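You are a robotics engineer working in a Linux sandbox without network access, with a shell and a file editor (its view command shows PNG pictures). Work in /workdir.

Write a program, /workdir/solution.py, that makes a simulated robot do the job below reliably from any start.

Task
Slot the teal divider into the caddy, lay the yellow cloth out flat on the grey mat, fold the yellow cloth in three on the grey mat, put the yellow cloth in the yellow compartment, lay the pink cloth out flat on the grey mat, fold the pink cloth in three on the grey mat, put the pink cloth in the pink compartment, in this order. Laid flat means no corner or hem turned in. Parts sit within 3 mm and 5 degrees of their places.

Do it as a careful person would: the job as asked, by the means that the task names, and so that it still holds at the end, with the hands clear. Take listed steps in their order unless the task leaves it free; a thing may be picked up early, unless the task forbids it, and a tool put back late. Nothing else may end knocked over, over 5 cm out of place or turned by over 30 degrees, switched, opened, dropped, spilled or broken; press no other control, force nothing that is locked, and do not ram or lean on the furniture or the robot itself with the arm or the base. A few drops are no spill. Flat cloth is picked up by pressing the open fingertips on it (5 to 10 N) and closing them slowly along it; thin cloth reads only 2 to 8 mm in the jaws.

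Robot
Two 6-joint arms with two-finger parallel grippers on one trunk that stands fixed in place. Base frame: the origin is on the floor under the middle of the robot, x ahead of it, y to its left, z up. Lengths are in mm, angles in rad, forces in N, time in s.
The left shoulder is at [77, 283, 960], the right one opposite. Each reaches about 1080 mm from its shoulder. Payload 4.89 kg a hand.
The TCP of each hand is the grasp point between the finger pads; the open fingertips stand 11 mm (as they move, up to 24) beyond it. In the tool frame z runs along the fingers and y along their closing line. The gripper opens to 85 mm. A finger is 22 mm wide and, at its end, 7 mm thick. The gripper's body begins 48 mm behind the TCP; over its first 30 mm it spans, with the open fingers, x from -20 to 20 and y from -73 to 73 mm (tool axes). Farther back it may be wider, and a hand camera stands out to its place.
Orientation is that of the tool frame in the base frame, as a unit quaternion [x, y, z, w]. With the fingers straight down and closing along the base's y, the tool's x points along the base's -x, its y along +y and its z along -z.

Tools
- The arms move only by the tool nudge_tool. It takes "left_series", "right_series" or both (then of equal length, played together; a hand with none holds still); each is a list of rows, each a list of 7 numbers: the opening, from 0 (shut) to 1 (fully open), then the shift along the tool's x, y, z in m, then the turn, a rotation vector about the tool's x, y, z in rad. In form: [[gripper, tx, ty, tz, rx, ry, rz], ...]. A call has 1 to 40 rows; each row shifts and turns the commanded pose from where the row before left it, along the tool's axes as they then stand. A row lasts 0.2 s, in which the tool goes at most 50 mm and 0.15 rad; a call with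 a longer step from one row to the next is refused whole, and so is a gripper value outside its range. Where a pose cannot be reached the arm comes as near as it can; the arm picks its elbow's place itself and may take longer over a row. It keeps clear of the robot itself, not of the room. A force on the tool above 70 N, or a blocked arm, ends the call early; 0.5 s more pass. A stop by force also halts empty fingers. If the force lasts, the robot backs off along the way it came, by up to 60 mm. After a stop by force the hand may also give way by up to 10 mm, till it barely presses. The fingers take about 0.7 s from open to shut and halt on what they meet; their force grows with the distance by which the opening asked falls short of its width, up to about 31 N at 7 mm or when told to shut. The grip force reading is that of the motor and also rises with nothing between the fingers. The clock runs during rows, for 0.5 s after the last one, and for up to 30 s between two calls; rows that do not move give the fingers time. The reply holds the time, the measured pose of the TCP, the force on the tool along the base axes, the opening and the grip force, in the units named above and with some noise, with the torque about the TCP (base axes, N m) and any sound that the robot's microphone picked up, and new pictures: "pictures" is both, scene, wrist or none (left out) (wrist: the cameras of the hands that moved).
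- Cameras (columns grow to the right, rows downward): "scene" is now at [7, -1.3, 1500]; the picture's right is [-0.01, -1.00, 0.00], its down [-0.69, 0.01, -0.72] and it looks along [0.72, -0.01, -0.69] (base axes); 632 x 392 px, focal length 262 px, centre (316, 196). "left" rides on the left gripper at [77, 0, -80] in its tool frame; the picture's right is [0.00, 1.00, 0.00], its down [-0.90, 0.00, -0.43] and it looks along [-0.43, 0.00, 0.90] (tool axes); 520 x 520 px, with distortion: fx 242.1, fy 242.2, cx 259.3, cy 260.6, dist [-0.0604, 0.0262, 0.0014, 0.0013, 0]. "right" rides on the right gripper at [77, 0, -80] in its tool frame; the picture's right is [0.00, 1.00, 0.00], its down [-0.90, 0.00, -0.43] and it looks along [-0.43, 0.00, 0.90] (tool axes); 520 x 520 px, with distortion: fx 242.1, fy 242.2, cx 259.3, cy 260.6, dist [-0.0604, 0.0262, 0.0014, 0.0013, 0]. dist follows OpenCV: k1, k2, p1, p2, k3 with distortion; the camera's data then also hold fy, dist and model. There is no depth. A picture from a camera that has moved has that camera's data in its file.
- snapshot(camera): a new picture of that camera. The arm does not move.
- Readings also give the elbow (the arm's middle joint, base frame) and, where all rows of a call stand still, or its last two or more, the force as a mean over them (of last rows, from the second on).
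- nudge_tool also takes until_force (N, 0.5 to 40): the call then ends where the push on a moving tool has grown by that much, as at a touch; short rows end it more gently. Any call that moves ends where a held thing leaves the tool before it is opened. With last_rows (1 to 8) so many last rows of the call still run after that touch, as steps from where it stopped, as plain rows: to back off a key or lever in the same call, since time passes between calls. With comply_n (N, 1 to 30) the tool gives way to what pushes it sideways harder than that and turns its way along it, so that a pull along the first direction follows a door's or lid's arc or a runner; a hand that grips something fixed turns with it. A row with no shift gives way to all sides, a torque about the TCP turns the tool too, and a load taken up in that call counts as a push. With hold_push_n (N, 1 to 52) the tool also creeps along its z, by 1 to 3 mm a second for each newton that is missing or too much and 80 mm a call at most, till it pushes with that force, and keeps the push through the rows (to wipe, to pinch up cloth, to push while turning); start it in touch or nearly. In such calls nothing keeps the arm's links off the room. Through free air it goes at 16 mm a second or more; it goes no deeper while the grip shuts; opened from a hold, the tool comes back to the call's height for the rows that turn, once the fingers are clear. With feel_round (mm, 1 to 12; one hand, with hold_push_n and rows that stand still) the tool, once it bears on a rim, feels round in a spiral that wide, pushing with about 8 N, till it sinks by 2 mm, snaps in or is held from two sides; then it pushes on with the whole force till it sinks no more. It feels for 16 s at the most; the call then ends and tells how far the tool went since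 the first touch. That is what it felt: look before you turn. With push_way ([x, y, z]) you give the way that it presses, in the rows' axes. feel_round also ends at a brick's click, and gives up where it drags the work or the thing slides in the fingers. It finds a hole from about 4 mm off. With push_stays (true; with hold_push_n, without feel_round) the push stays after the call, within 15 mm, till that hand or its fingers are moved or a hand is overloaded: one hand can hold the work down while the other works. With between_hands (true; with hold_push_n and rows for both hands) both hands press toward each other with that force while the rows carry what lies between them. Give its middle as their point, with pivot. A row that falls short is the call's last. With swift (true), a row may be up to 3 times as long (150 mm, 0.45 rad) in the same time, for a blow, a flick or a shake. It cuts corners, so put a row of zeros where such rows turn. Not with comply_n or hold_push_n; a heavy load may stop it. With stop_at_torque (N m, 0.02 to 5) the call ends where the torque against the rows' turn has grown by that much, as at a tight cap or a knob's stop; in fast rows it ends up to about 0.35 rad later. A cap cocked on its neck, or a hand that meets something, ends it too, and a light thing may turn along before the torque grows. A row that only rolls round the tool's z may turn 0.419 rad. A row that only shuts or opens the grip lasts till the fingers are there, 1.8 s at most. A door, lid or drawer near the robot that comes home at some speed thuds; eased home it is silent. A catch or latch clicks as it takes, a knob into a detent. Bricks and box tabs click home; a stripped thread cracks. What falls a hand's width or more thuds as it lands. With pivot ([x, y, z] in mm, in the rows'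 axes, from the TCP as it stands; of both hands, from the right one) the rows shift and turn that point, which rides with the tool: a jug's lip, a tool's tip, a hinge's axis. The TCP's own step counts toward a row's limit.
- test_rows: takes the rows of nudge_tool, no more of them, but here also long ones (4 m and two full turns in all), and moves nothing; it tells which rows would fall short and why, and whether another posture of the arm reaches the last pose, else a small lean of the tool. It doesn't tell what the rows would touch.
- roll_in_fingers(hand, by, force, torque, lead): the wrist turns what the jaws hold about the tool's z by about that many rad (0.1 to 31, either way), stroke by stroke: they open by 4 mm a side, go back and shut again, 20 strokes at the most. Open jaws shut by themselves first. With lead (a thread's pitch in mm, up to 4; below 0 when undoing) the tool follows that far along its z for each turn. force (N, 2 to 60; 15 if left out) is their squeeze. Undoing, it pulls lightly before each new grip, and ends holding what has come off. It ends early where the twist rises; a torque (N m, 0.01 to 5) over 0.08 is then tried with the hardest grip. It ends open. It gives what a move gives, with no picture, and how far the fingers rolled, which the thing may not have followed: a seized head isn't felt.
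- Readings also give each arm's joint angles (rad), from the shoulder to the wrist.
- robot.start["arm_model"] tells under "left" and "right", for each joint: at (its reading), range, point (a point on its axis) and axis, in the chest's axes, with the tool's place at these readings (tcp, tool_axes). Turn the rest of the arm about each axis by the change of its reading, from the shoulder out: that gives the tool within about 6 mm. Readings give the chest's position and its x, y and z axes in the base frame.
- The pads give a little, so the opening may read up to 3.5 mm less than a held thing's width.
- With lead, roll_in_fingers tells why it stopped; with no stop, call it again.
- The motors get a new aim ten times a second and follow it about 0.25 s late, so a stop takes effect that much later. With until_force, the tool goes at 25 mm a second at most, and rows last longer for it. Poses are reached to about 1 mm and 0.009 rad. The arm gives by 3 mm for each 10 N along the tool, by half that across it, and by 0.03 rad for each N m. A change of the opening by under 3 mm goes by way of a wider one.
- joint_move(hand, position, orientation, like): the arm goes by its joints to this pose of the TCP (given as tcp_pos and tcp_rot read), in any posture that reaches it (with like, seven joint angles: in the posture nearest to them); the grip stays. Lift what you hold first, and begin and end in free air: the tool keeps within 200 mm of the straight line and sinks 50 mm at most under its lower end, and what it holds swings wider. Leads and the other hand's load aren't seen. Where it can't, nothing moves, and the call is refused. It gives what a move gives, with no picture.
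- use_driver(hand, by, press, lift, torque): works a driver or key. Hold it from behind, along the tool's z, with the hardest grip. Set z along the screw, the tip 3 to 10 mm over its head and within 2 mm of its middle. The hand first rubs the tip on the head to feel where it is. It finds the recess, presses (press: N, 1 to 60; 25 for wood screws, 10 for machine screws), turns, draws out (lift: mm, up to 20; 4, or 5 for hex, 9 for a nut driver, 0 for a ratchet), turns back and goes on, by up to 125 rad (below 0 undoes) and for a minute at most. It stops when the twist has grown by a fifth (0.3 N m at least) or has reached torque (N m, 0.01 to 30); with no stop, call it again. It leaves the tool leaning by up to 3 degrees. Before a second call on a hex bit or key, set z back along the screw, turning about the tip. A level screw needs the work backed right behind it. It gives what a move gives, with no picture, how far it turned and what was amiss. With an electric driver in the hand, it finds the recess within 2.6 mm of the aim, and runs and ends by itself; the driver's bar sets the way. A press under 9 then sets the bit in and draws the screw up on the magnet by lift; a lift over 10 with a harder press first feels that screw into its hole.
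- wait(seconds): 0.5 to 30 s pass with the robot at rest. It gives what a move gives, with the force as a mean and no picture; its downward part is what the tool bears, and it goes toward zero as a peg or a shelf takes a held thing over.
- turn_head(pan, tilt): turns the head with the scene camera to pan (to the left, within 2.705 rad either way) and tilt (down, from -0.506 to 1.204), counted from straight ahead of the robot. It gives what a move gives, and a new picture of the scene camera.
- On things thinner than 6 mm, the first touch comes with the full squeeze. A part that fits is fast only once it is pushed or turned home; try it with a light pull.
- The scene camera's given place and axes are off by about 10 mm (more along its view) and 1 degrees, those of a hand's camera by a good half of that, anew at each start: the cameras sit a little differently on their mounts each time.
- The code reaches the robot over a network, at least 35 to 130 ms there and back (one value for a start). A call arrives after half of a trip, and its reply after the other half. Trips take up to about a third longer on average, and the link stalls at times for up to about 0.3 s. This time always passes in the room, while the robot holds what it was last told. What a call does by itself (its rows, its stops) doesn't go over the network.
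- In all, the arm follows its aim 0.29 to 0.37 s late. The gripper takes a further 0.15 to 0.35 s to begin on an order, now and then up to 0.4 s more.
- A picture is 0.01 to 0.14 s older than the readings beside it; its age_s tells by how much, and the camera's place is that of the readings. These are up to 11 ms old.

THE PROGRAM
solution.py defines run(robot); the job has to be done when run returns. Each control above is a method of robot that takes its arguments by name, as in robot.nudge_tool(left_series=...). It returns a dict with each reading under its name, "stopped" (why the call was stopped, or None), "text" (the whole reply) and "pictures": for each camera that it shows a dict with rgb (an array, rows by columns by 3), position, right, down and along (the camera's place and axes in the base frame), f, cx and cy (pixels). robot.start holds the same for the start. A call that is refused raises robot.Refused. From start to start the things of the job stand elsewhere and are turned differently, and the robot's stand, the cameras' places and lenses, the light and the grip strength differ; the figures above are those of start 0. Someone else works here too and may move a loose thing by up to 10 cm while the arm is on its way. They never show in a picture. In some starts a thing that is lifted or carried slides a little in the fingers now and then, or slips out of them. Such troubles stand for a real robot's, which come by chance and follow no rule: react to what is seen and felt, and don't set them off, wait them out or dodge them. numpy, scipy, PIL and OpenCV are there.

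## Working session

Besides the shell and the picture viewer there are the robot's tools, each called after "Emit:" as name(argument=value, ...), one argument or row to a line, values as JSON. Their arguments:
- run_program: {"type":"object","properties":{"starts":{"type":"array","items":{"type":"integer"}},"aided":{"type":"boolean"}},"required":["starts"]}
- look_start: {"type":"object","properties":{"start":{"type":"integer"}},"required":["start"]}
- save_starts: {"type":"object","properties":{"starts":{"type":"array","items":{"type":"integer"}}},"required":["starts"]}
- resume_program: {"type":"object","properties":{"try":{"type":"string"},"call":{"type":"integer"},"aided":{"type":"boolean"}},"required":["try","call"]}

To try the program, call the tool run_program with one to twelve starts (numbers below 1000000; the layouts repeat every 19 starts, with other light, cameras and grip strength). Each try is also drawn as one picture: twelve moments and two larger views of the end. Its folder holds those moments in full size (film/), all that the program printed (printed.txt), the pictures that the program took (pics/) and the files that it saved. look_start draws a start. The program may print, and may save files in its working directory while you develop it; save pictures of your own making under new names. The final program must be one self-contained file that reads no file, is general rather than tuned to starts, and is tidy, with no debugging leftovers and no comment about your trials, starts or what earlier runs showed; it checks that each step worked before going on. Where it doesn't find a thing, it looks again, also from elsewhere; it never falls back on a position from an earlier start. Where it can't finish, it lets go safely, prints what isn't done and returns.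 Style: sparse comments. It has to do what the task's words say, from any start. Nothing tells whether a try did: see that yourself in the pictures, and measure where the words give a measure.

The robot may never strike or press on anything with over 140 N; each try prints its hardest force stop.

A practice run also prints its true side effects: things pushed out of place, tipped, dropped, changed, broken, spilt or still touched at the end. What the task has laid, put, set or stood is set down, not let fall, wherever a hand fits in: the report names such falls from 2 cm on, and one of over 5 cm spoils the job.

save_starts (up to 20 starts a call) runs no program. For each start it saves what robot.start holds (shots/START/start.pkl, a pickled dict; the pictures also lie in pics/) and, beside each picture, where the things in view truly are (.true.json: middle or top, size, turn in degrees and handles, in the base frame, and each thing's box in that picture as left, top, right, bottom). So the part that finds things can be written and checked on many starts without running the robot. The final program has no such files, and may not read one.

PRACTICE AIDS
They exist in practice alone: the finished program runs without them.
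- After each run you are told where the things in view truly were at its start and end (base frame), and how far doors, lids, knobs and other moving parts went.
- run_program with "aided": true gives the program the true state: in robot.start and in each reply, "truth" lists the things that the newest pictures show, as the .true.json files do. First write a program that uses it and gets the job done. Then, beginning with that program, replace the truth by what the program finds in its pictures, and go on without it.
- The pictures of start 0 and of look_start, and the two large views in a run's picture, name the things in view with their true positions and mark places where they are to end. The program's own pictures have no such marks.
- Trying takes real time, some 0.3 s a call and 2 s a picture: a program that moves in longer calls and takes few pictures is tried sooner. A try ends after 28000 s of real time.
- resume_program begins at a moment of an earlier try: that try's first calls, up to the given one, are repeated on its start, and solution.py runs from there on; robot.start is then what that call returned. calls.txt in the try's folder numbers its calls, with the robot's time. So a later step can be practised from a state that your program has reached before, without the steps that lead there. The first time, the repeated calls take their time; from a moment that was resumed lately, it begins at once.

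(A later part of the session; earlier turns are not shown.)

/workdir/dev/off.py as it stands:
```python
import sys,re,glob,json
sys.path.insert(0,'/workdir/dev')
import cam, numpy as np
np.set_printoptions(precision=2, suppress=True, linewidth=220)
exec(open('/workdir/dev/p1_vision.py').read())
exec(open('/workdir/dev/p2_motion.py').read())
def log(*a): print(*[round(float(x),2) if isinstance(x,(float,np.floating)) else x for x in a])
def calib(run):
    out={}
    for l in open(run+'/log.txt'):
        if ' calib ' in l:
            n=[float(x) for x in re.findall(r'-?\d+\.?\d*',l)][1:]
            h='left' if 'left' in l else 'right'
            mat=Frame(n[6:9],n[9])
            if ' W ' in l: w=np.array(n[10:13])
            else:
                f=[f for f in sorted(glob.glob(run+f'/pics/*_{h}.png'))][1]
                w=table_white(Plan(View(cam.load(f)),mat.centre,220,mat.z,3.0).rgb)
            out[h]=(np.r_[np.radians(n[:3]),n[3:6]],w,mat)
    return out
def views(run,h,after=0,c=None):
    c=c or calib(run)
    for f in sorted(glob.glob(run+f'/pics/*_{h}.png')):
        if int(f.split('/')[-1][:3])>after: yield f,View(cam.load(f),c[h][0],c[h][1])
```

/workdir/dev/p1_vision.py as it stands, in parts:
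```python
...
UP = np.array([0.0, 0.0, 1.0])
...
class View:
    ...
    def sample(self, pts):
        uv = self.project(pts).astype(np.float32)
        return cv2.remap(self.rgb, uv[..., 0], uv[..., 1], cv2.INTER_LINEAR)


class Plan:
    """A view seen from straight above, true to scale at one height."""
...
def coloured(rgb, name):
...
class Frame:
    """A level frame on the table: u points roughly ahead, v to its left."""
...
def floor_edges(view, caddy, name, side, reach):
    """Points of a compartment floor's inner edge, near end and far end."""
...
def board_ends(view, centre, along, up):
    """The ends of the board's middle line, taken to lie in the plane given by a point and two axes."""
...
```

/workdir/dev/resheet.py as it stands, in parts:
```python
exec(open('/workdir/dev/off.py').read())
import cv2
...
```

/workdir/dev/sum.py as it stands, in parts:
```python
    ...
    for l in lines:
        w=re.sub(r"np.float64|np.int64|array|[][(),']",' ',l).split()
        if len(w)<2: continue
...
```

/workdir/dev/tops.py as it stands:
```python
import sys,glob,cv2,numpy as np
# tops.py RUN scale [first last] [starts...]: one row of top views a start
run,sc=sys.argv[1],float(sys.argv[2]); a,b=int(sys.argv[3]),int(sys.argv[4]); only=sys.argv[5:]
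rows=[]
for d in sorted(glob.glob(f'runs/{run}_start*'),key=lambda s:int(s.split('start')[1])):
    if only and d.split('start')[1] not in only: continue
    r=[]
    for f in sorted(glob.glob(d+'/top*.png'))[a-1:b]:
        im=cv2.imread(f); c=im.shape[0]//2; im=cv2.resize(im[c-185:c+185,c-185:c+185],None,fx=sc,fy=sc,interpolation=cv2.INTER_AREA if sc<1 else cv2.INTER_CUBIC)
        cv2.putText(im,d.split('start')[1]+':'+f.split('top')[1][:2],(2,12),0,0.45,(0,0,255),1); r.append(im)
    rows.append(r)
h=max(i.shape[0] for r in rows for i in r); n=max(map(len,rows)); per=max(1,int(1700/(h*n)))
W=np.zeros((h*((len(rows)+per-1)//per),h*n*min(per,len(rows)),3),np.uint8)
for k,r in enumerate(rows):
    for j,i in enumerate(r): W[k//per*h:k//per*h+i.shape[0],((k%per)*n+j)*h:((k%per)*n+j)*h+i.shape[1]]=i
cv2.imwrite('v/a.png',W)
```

View /workdir/v/a.png

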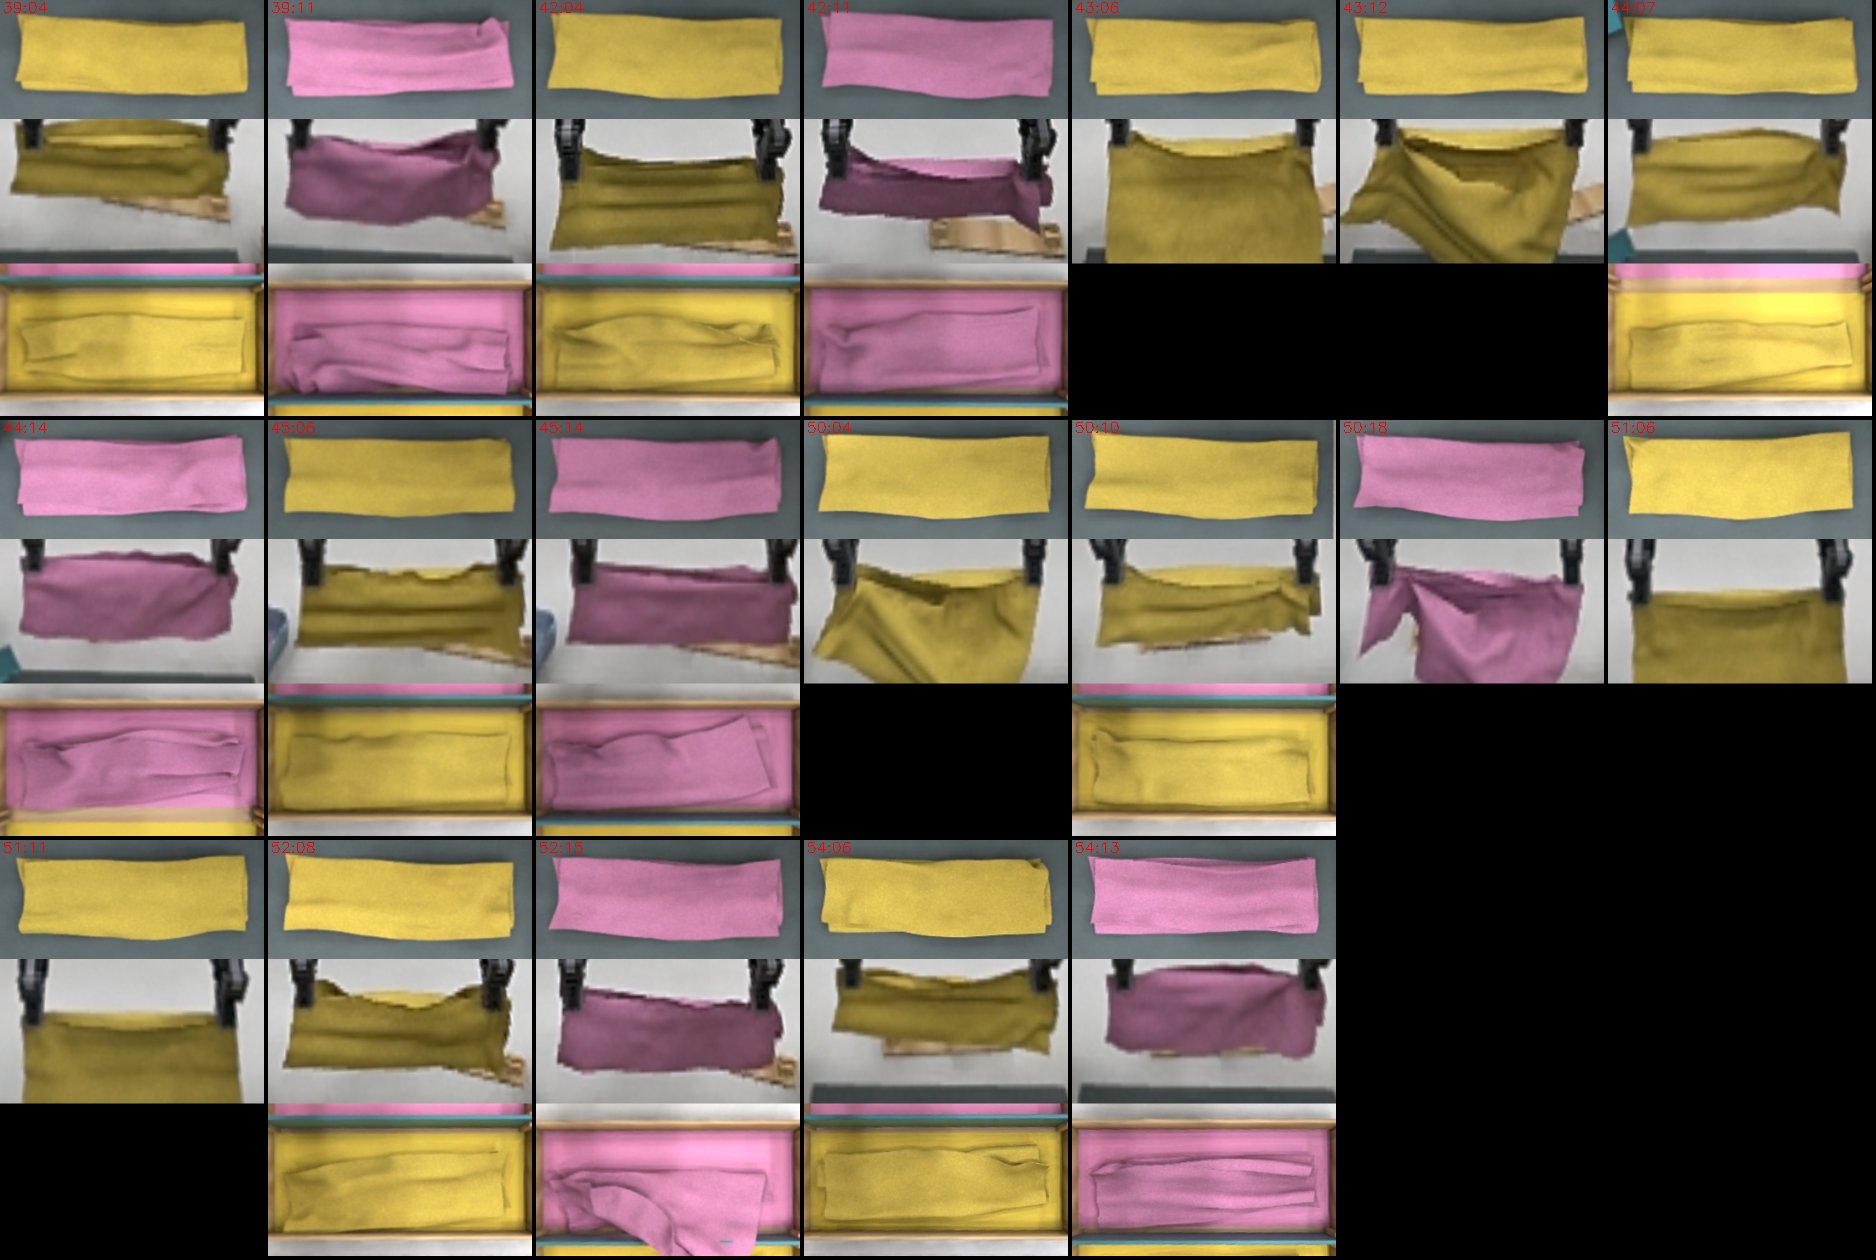

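```bash
cd /workdir && grep -E "lowered|below|  caddy|folded" runs/021_start*/log.txt | sed 's/np.float64//g; s/array//g; s/[][(),]//g; s/  */ /g; s/runs.021_start//; s/.log.txt//' | awk '{k=$3; a[k]=a[k] "\n" $0} END{for(k in a) print a[k]}' | cut -c1-110 | grep -v "^$" | awk '$3!="folded" || NR%4==0'; python3 dev/tops.py 021 0.4 2 13 38; cp v/a.png v/b.png; python3 dev/tops.py 021 0.4 2 13 55; cp v/a.png v/c.png; python3 dev/tops.py 021 0.4 21 32 50; python3 -c "
import cv2,numpy as np
cv2.imwrite('v/a.png',np.vstack([cv2.imread('v/%s.png'%n) for n in 'bca']))"
```

```text
39: 221.1 lowered True False 0.01 -25. 0. 12.0 111.0 14 12.0 -110.0 15
39: 388.8 lowered True False 0.22 -25.35 0. 24.0 114.0 19 22.0 -110.0 18
42: 225.4 lowered True False -0.15 -25. 0. -0.0 108.0 10 -1.0 -109.0 11
42: 380.5 lowered True False -0.12 -25. 0. 15.0 107.0 20 14.0 -109.0 17
44: 309.2 lowered True False 0. -25. 0. 7.0 113.0 12 2.0 -110.0 12
44: 471.8 lowered True True 0.02 -25. 0. -4.0 108.0 9 -5.0 -109.0 7
45: 283.5 lowered True False -0.01 -25. 0. 1.0 113.0 12 -0.0 -110.0 11
45: 478.8 lowered True False 0.87 -26.34 0. -0.0 111.0 12 -2.0 -110.0 13
50: 382.6 lowered True True -0.14 -25. 0. -6.0 111.0 8 -8.0 -113.0 9
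52: 315.5 lowered True False 0.08 -25. 0. 2.0 110.0 14 4.0 -111.0 13
52: 484.0 lowered True False 5.46 -33.62 0. 8.0 109.0 27 13.0 -113.0 17
54: 266.1 lowered True False 0.05 -25. 0. -4.0 109.0 10 -2.0 -110.0 8
54: 434.1 lowered True False 0.08 -25. 0. -3.0 112.0 10 -5.0 -110.0 10
43: 417.4 FAILED the yellow cloth could not be folded and put away
51: 381.9 FAILED the yellow cloth could not be folded and put away
39: 215.9 below 1.0 1.0 0.0 0.0
39: 384.2 below 1.0 1.0 0.0 0.0
42: 219.9 below 1.0 1.0 0.0 0.0
42: 375.7 below 1.0 1.0 0.0 0.0
44: 303.5 below 1.0 1.0 0.0 0.0
44: 466.1 below 1.0 1.0 0.0 0.0
45: 277.8 below 1.0 1.0 0.0 0.0
45: 473.0 below 1.0 1.0 0.0 0.0
50: 377.1 below 1.0 1.0 0.0 0.0
52: 310.0 below 1.0 1.0 0.0 0.0
52: 478.8 below 1.0 1.0 0.0 0.0
54: 260.3 below 1.0 1.0 0.0 0.0
54: 428.5 below 1.0 1.0 0.0 0.0
39: 188.0 caddy -0.79 0.6 -0.09 0.04
39: 356.8 caddy -0.7 0.56 -0.16 -0.03
42: 195.4 caddy -1.43 0.83 -0.96 1.29
42: 350.3 caddy 0.16 0.21 0.15 0.36
43: 249.5 caddy 2.65 1.01 3.06 1.63
43: 385.4 caddy -1.66 -0.61 -0.5 -0.02
44: 276.4 caddy 3.36 0.75 4.42 0.47
44: 439.8 caddy -1.06 0.28 0.02 0.22
45: 252.2 caddy 3.74 0.06 3.96 -0.32
45: 445.0 caddy -0.85 1.64 0.1 0.12
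50: 221.2 caddy -2.82 -0.39 -2.39 -0.84
50: 349.2 caddy -0.43 0.48 -0.05 0.07
50: 542.8 caddy -0.39 0.51 0.09 0.27
51: 225.4 caddy -0.99 2.19 -0.95 2.23
51: 351.5 caddy -0.04 0.59 0.24 -0.12
52: 283.1 caddy 2.63 1.23 3.24 1.59
52: 451.4 caddy -0.46 1.17 0.39 -0.25
54: 234.6 caddy -1.55 1.04 -0.19 1.36
54: 401.3 caddy -1.36 -0.32 -0.21 -0.29
39: 177.8 folded -25. 0.2 0. -39. 0.32 0. 
43: 239.0 folded -34. 0. 0. -30. 0. 0.
45: 241.8 folded -20. -0.25 0. -24. -0.3 0. 
50: 532.1 folded -26. 0.1 0. -16. 0.06 0. 
52: 441.2 folded -14. 0. 0. -26. 0. 0.
```

View /workdir/v/a.png

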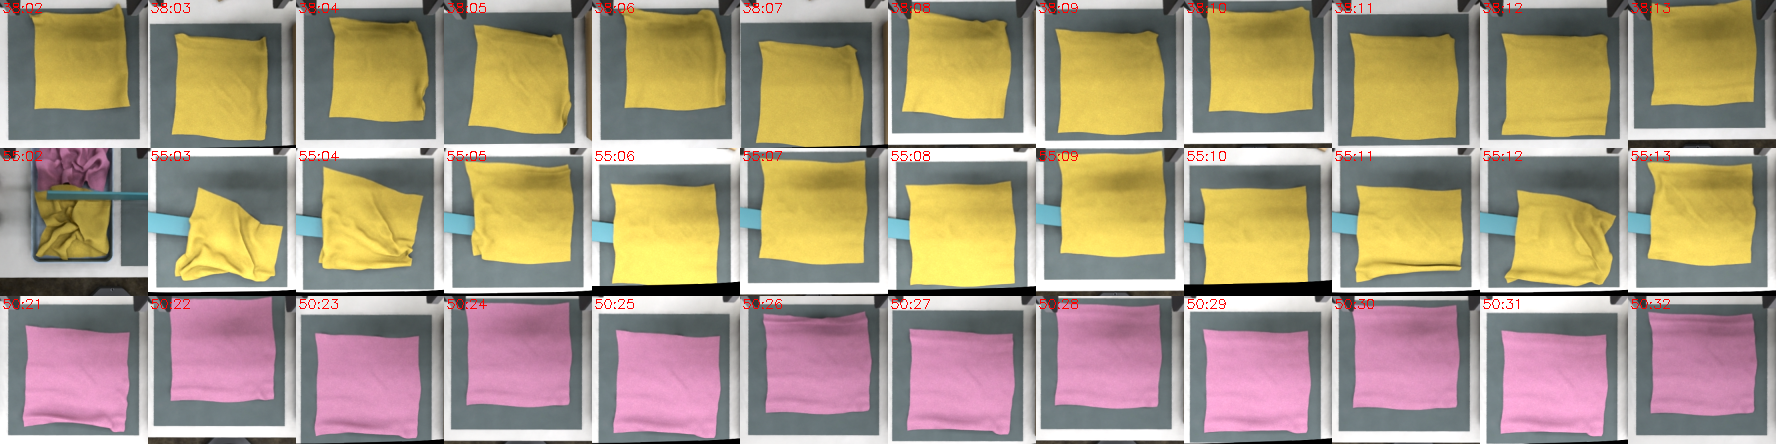

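```bash
cd /workdir && for s in 55 44 40; do ls runs/021_start$s/pics | grep png | awk -F_ '$1>44 && $1<100' | tr '\n' ' '; echo; done; grep -h -E " (far|near|wall|down|seated)" runs/021_start{38,39,42,43,45,50,51,52,54}/log.txt | sed 's/np.float64//g; s/array//g; s/[][(),]//g; s/  */ /g' | awk '$2=="wall"{printf "wall %s | ",$3} $2=="far"{printf "far %s %s | ",$3,$4} $2=="near"{printf "near %s %s F %s %s | ",$3,$4,$5,$6} $2=="down"{printf "down %s %s %s F %s| ",$3,$4,$5,$6} $2=="seated"{print ""}'
```

```text
049_right.png 052_left.png 055_left.png 059_left.png 062_left.png 065_left.png 069_left.png 072_left.png 075_left.png 079_left.png 083_scene.png 084_scene.png 086_left.png 090_right.png 098_left.png 
049_right.png 053_left.png 056_left.png 060_left.png 063_left.png 066_left.png 069_left.png 072_left.png 077_scene.png 078_scene.png 080_left.png 083_right.png 090_left.png 093_right.png 
049_right.png 053_left.png 055_left.png 057_left.png 
far 13.43 -9.68 | wall -4.5 | near -12.02 -16.48 F 3.6 -0.7 | down -1.13 1.85 -1.14 F 0.83| 
far 16.81 -11.07 | wall -2.4 | near -12. -14.5 F 2.3 0.1 | down -1.3 0.86 -0.65 F 0.2| 
far 14.98 -10.73 | wall -2.8 | near -12.12 -16.58 F 1.1 0.6 | down -2.02 1.74 0.47 F 0.71| 
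far 15.04 -11.71 | wall -3.6 | near -12.92 -16.7 F 0.7 -0.2 | down 1.59 0.98 -1.48 F -1.93| 
far 20.27 -8.99 | wall -2.7 | near -11.15 -12.7 F 0. -0.3 | down 3.46 -0.45 0.08 F -0.39| 
far 14.74 -13.64 | wall -2.1 | near -14.79 -17.03 F -0.5 -0.6 | down -1.46 -0.1 0.57 F 2.94| far 13.27 -12.47 | wall 0.1 | near -16.73 -17.41 F 2.7 -0.3 | down -0.73 0.3 0.47 F 1.62| 
far 14.07 -10.87 | wall -3.7 | near -10.91 -16.89 F 0.3 0.9 | down -1.94 0.8 -0.48 F 0.08| 
far 19.45 -6.22 | wall -3.1 | near -9.02 -12.24 F 0.5 -0.7 | down 3.18 0.55 -2.39 F 0.34| 
far 14.59 -10.76 | wall -2.8 | near -12.66 -15.52 F 0.6 0.2 | down -1.82 0.47 -0.59 F 0.33| 
```

```bash
cd /workdir && python3 - <<'EOF'
import cv2,numpy as np
def L(s,n): return cv2.imread(f'runs/021_start{s}/pics/{n}.png')
r1=[cv2.resize(L(55,n)[90:330,100:420],None,fx=1.7,fy=1.7,interpolation=cv2.INTER_CUBIC) for n in ('055_left','059_left','079_left')]
r2=[cv2.resize(L(44,n)[90:330,100:420],None,fx=1.7,fy=1.7,interpolation=cv2.INTER_CUBIC) for n in ('056_left','060_left','066_left')]
r3=[cv2.resize(L(40,n)[0:390],(544,408),interpolation=cv2.INTER_CUBIC) for n in ('053_left','055_left','057_left')]
cv2.imwrite('v/a.png',np.vstack([np.hstack(r) for r in (r1,r2,r3)]))
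EOF
```

```text
(no output)
```

View /workdir/v/a.png

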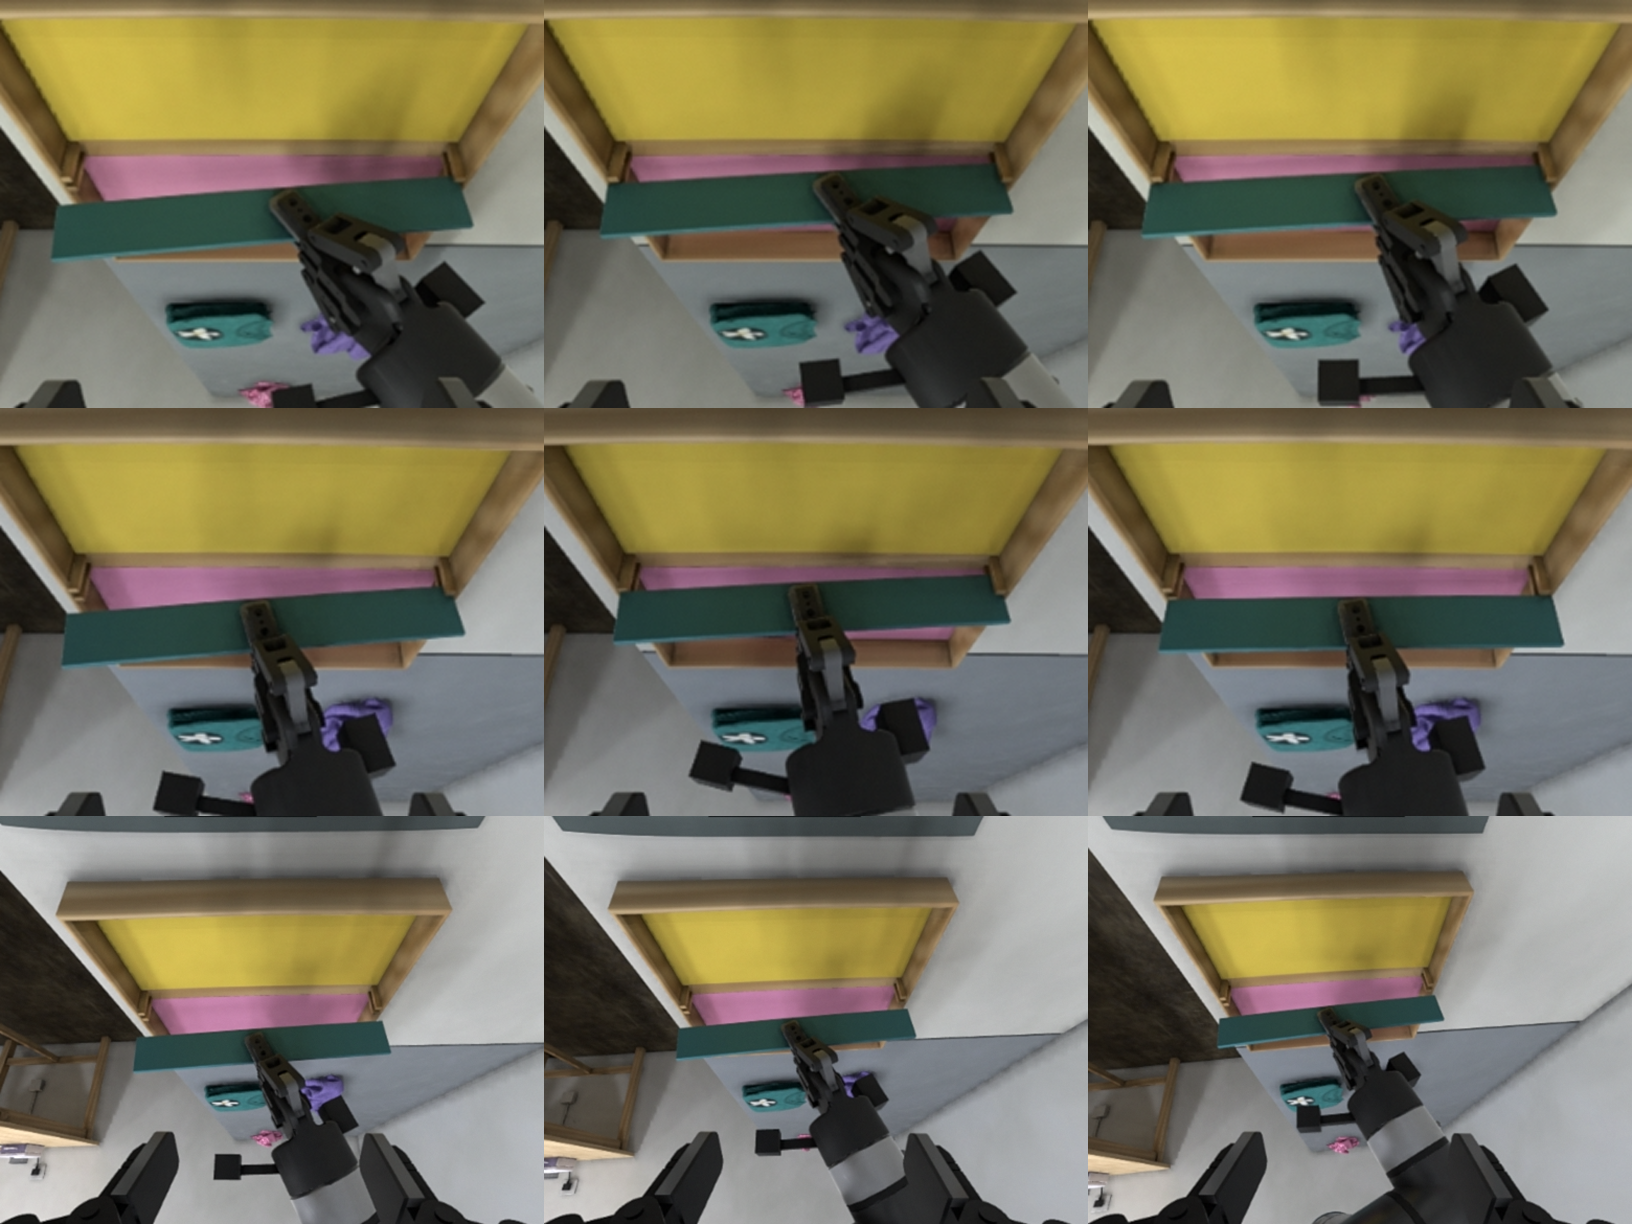

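```bash
cd /workdir && cat > /tmp/rib.py <<'EOF'
import sys
exec(open('/workdir/dev/off.py').read())
import cv2
out=[]
for run,c in (('runs/021_start44',(665,-349.5)),('runs/021_start55',(765.5,-300))):
    for f,v in views(run,'right',28):
        if int(f.split('/')[-1][:3])>36: break
        for e in (-1,1):
            p=Plan(v,(c[0]+e*150,c[1]),20,780,0.125)
            im=np.clip(p.rgb*230,0,255).astype(np.uint8)[...,::-1].copy()
            for k in range(0,320,40): im[:12,k]=(0,0,255); im[k,:12]=(0,0,255)
            out.append(im)
cv2.imwrite('v/a.png',np.vstack([np.hstack(out[:4]),np.hstack(out[4:8])]))
run='runs/021_start40'
for f,v in views(run,'left',50):
    centre=np.array([764,-450,825.]); along=np.array([1.,0,0]); up=UP
    print(f,board_ends(v,centre,along,up))
    caddy=Frame((766.2,-450.3,744),0); print([len(x) for x in floor_edges(v,caddy,'yellow',1,8)])
    s, t = np.meshgrid(np.arange(-260.0, 260), np.arange(-70.0, 70))
    rgb = v.sample(centre + s[..., None] * along + t[..., None] * up)
    cv2.imwrite('v/b%s.png'%f[-12:-9],np.vstack([np.clip(rgb*230,0,255).astype(np.uint8)[::-1,:,::-1],np.repeat(coloured(rgb,'teal')[::-1,:,None]*255,3,2).astype(np.uint8)]))
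a=cv2.imread('v/a.png'); b=np.hstack([cv2.imread('v/b%s.png'%k) for k in ('053','055','057')])
cv2.imwrite('v/a.png',np.vstack([np.pad(a,((0,0),(0,b.shape[1]-a.shape[1]),(0,0))),b]))
EOF
python3 /tmp/rib.py
```

```text
runs/021_start40/pics/053_left.png [[ 616.99 -450.    827.98]
 [ 909.67 -450.    817.57]]
[60, 19, 19]
runs/021_start40/pics/055_left.png [[ 616.33 -450.    827.55]
 [ 910.11 -450.    818.89]]
[60, 20, 19]
runs/021_start40/pics/057_left.png [[ 617.06 -450.    826.85]
 [ 911.07 -450.    818.17]]
[60, 20, 20]
```

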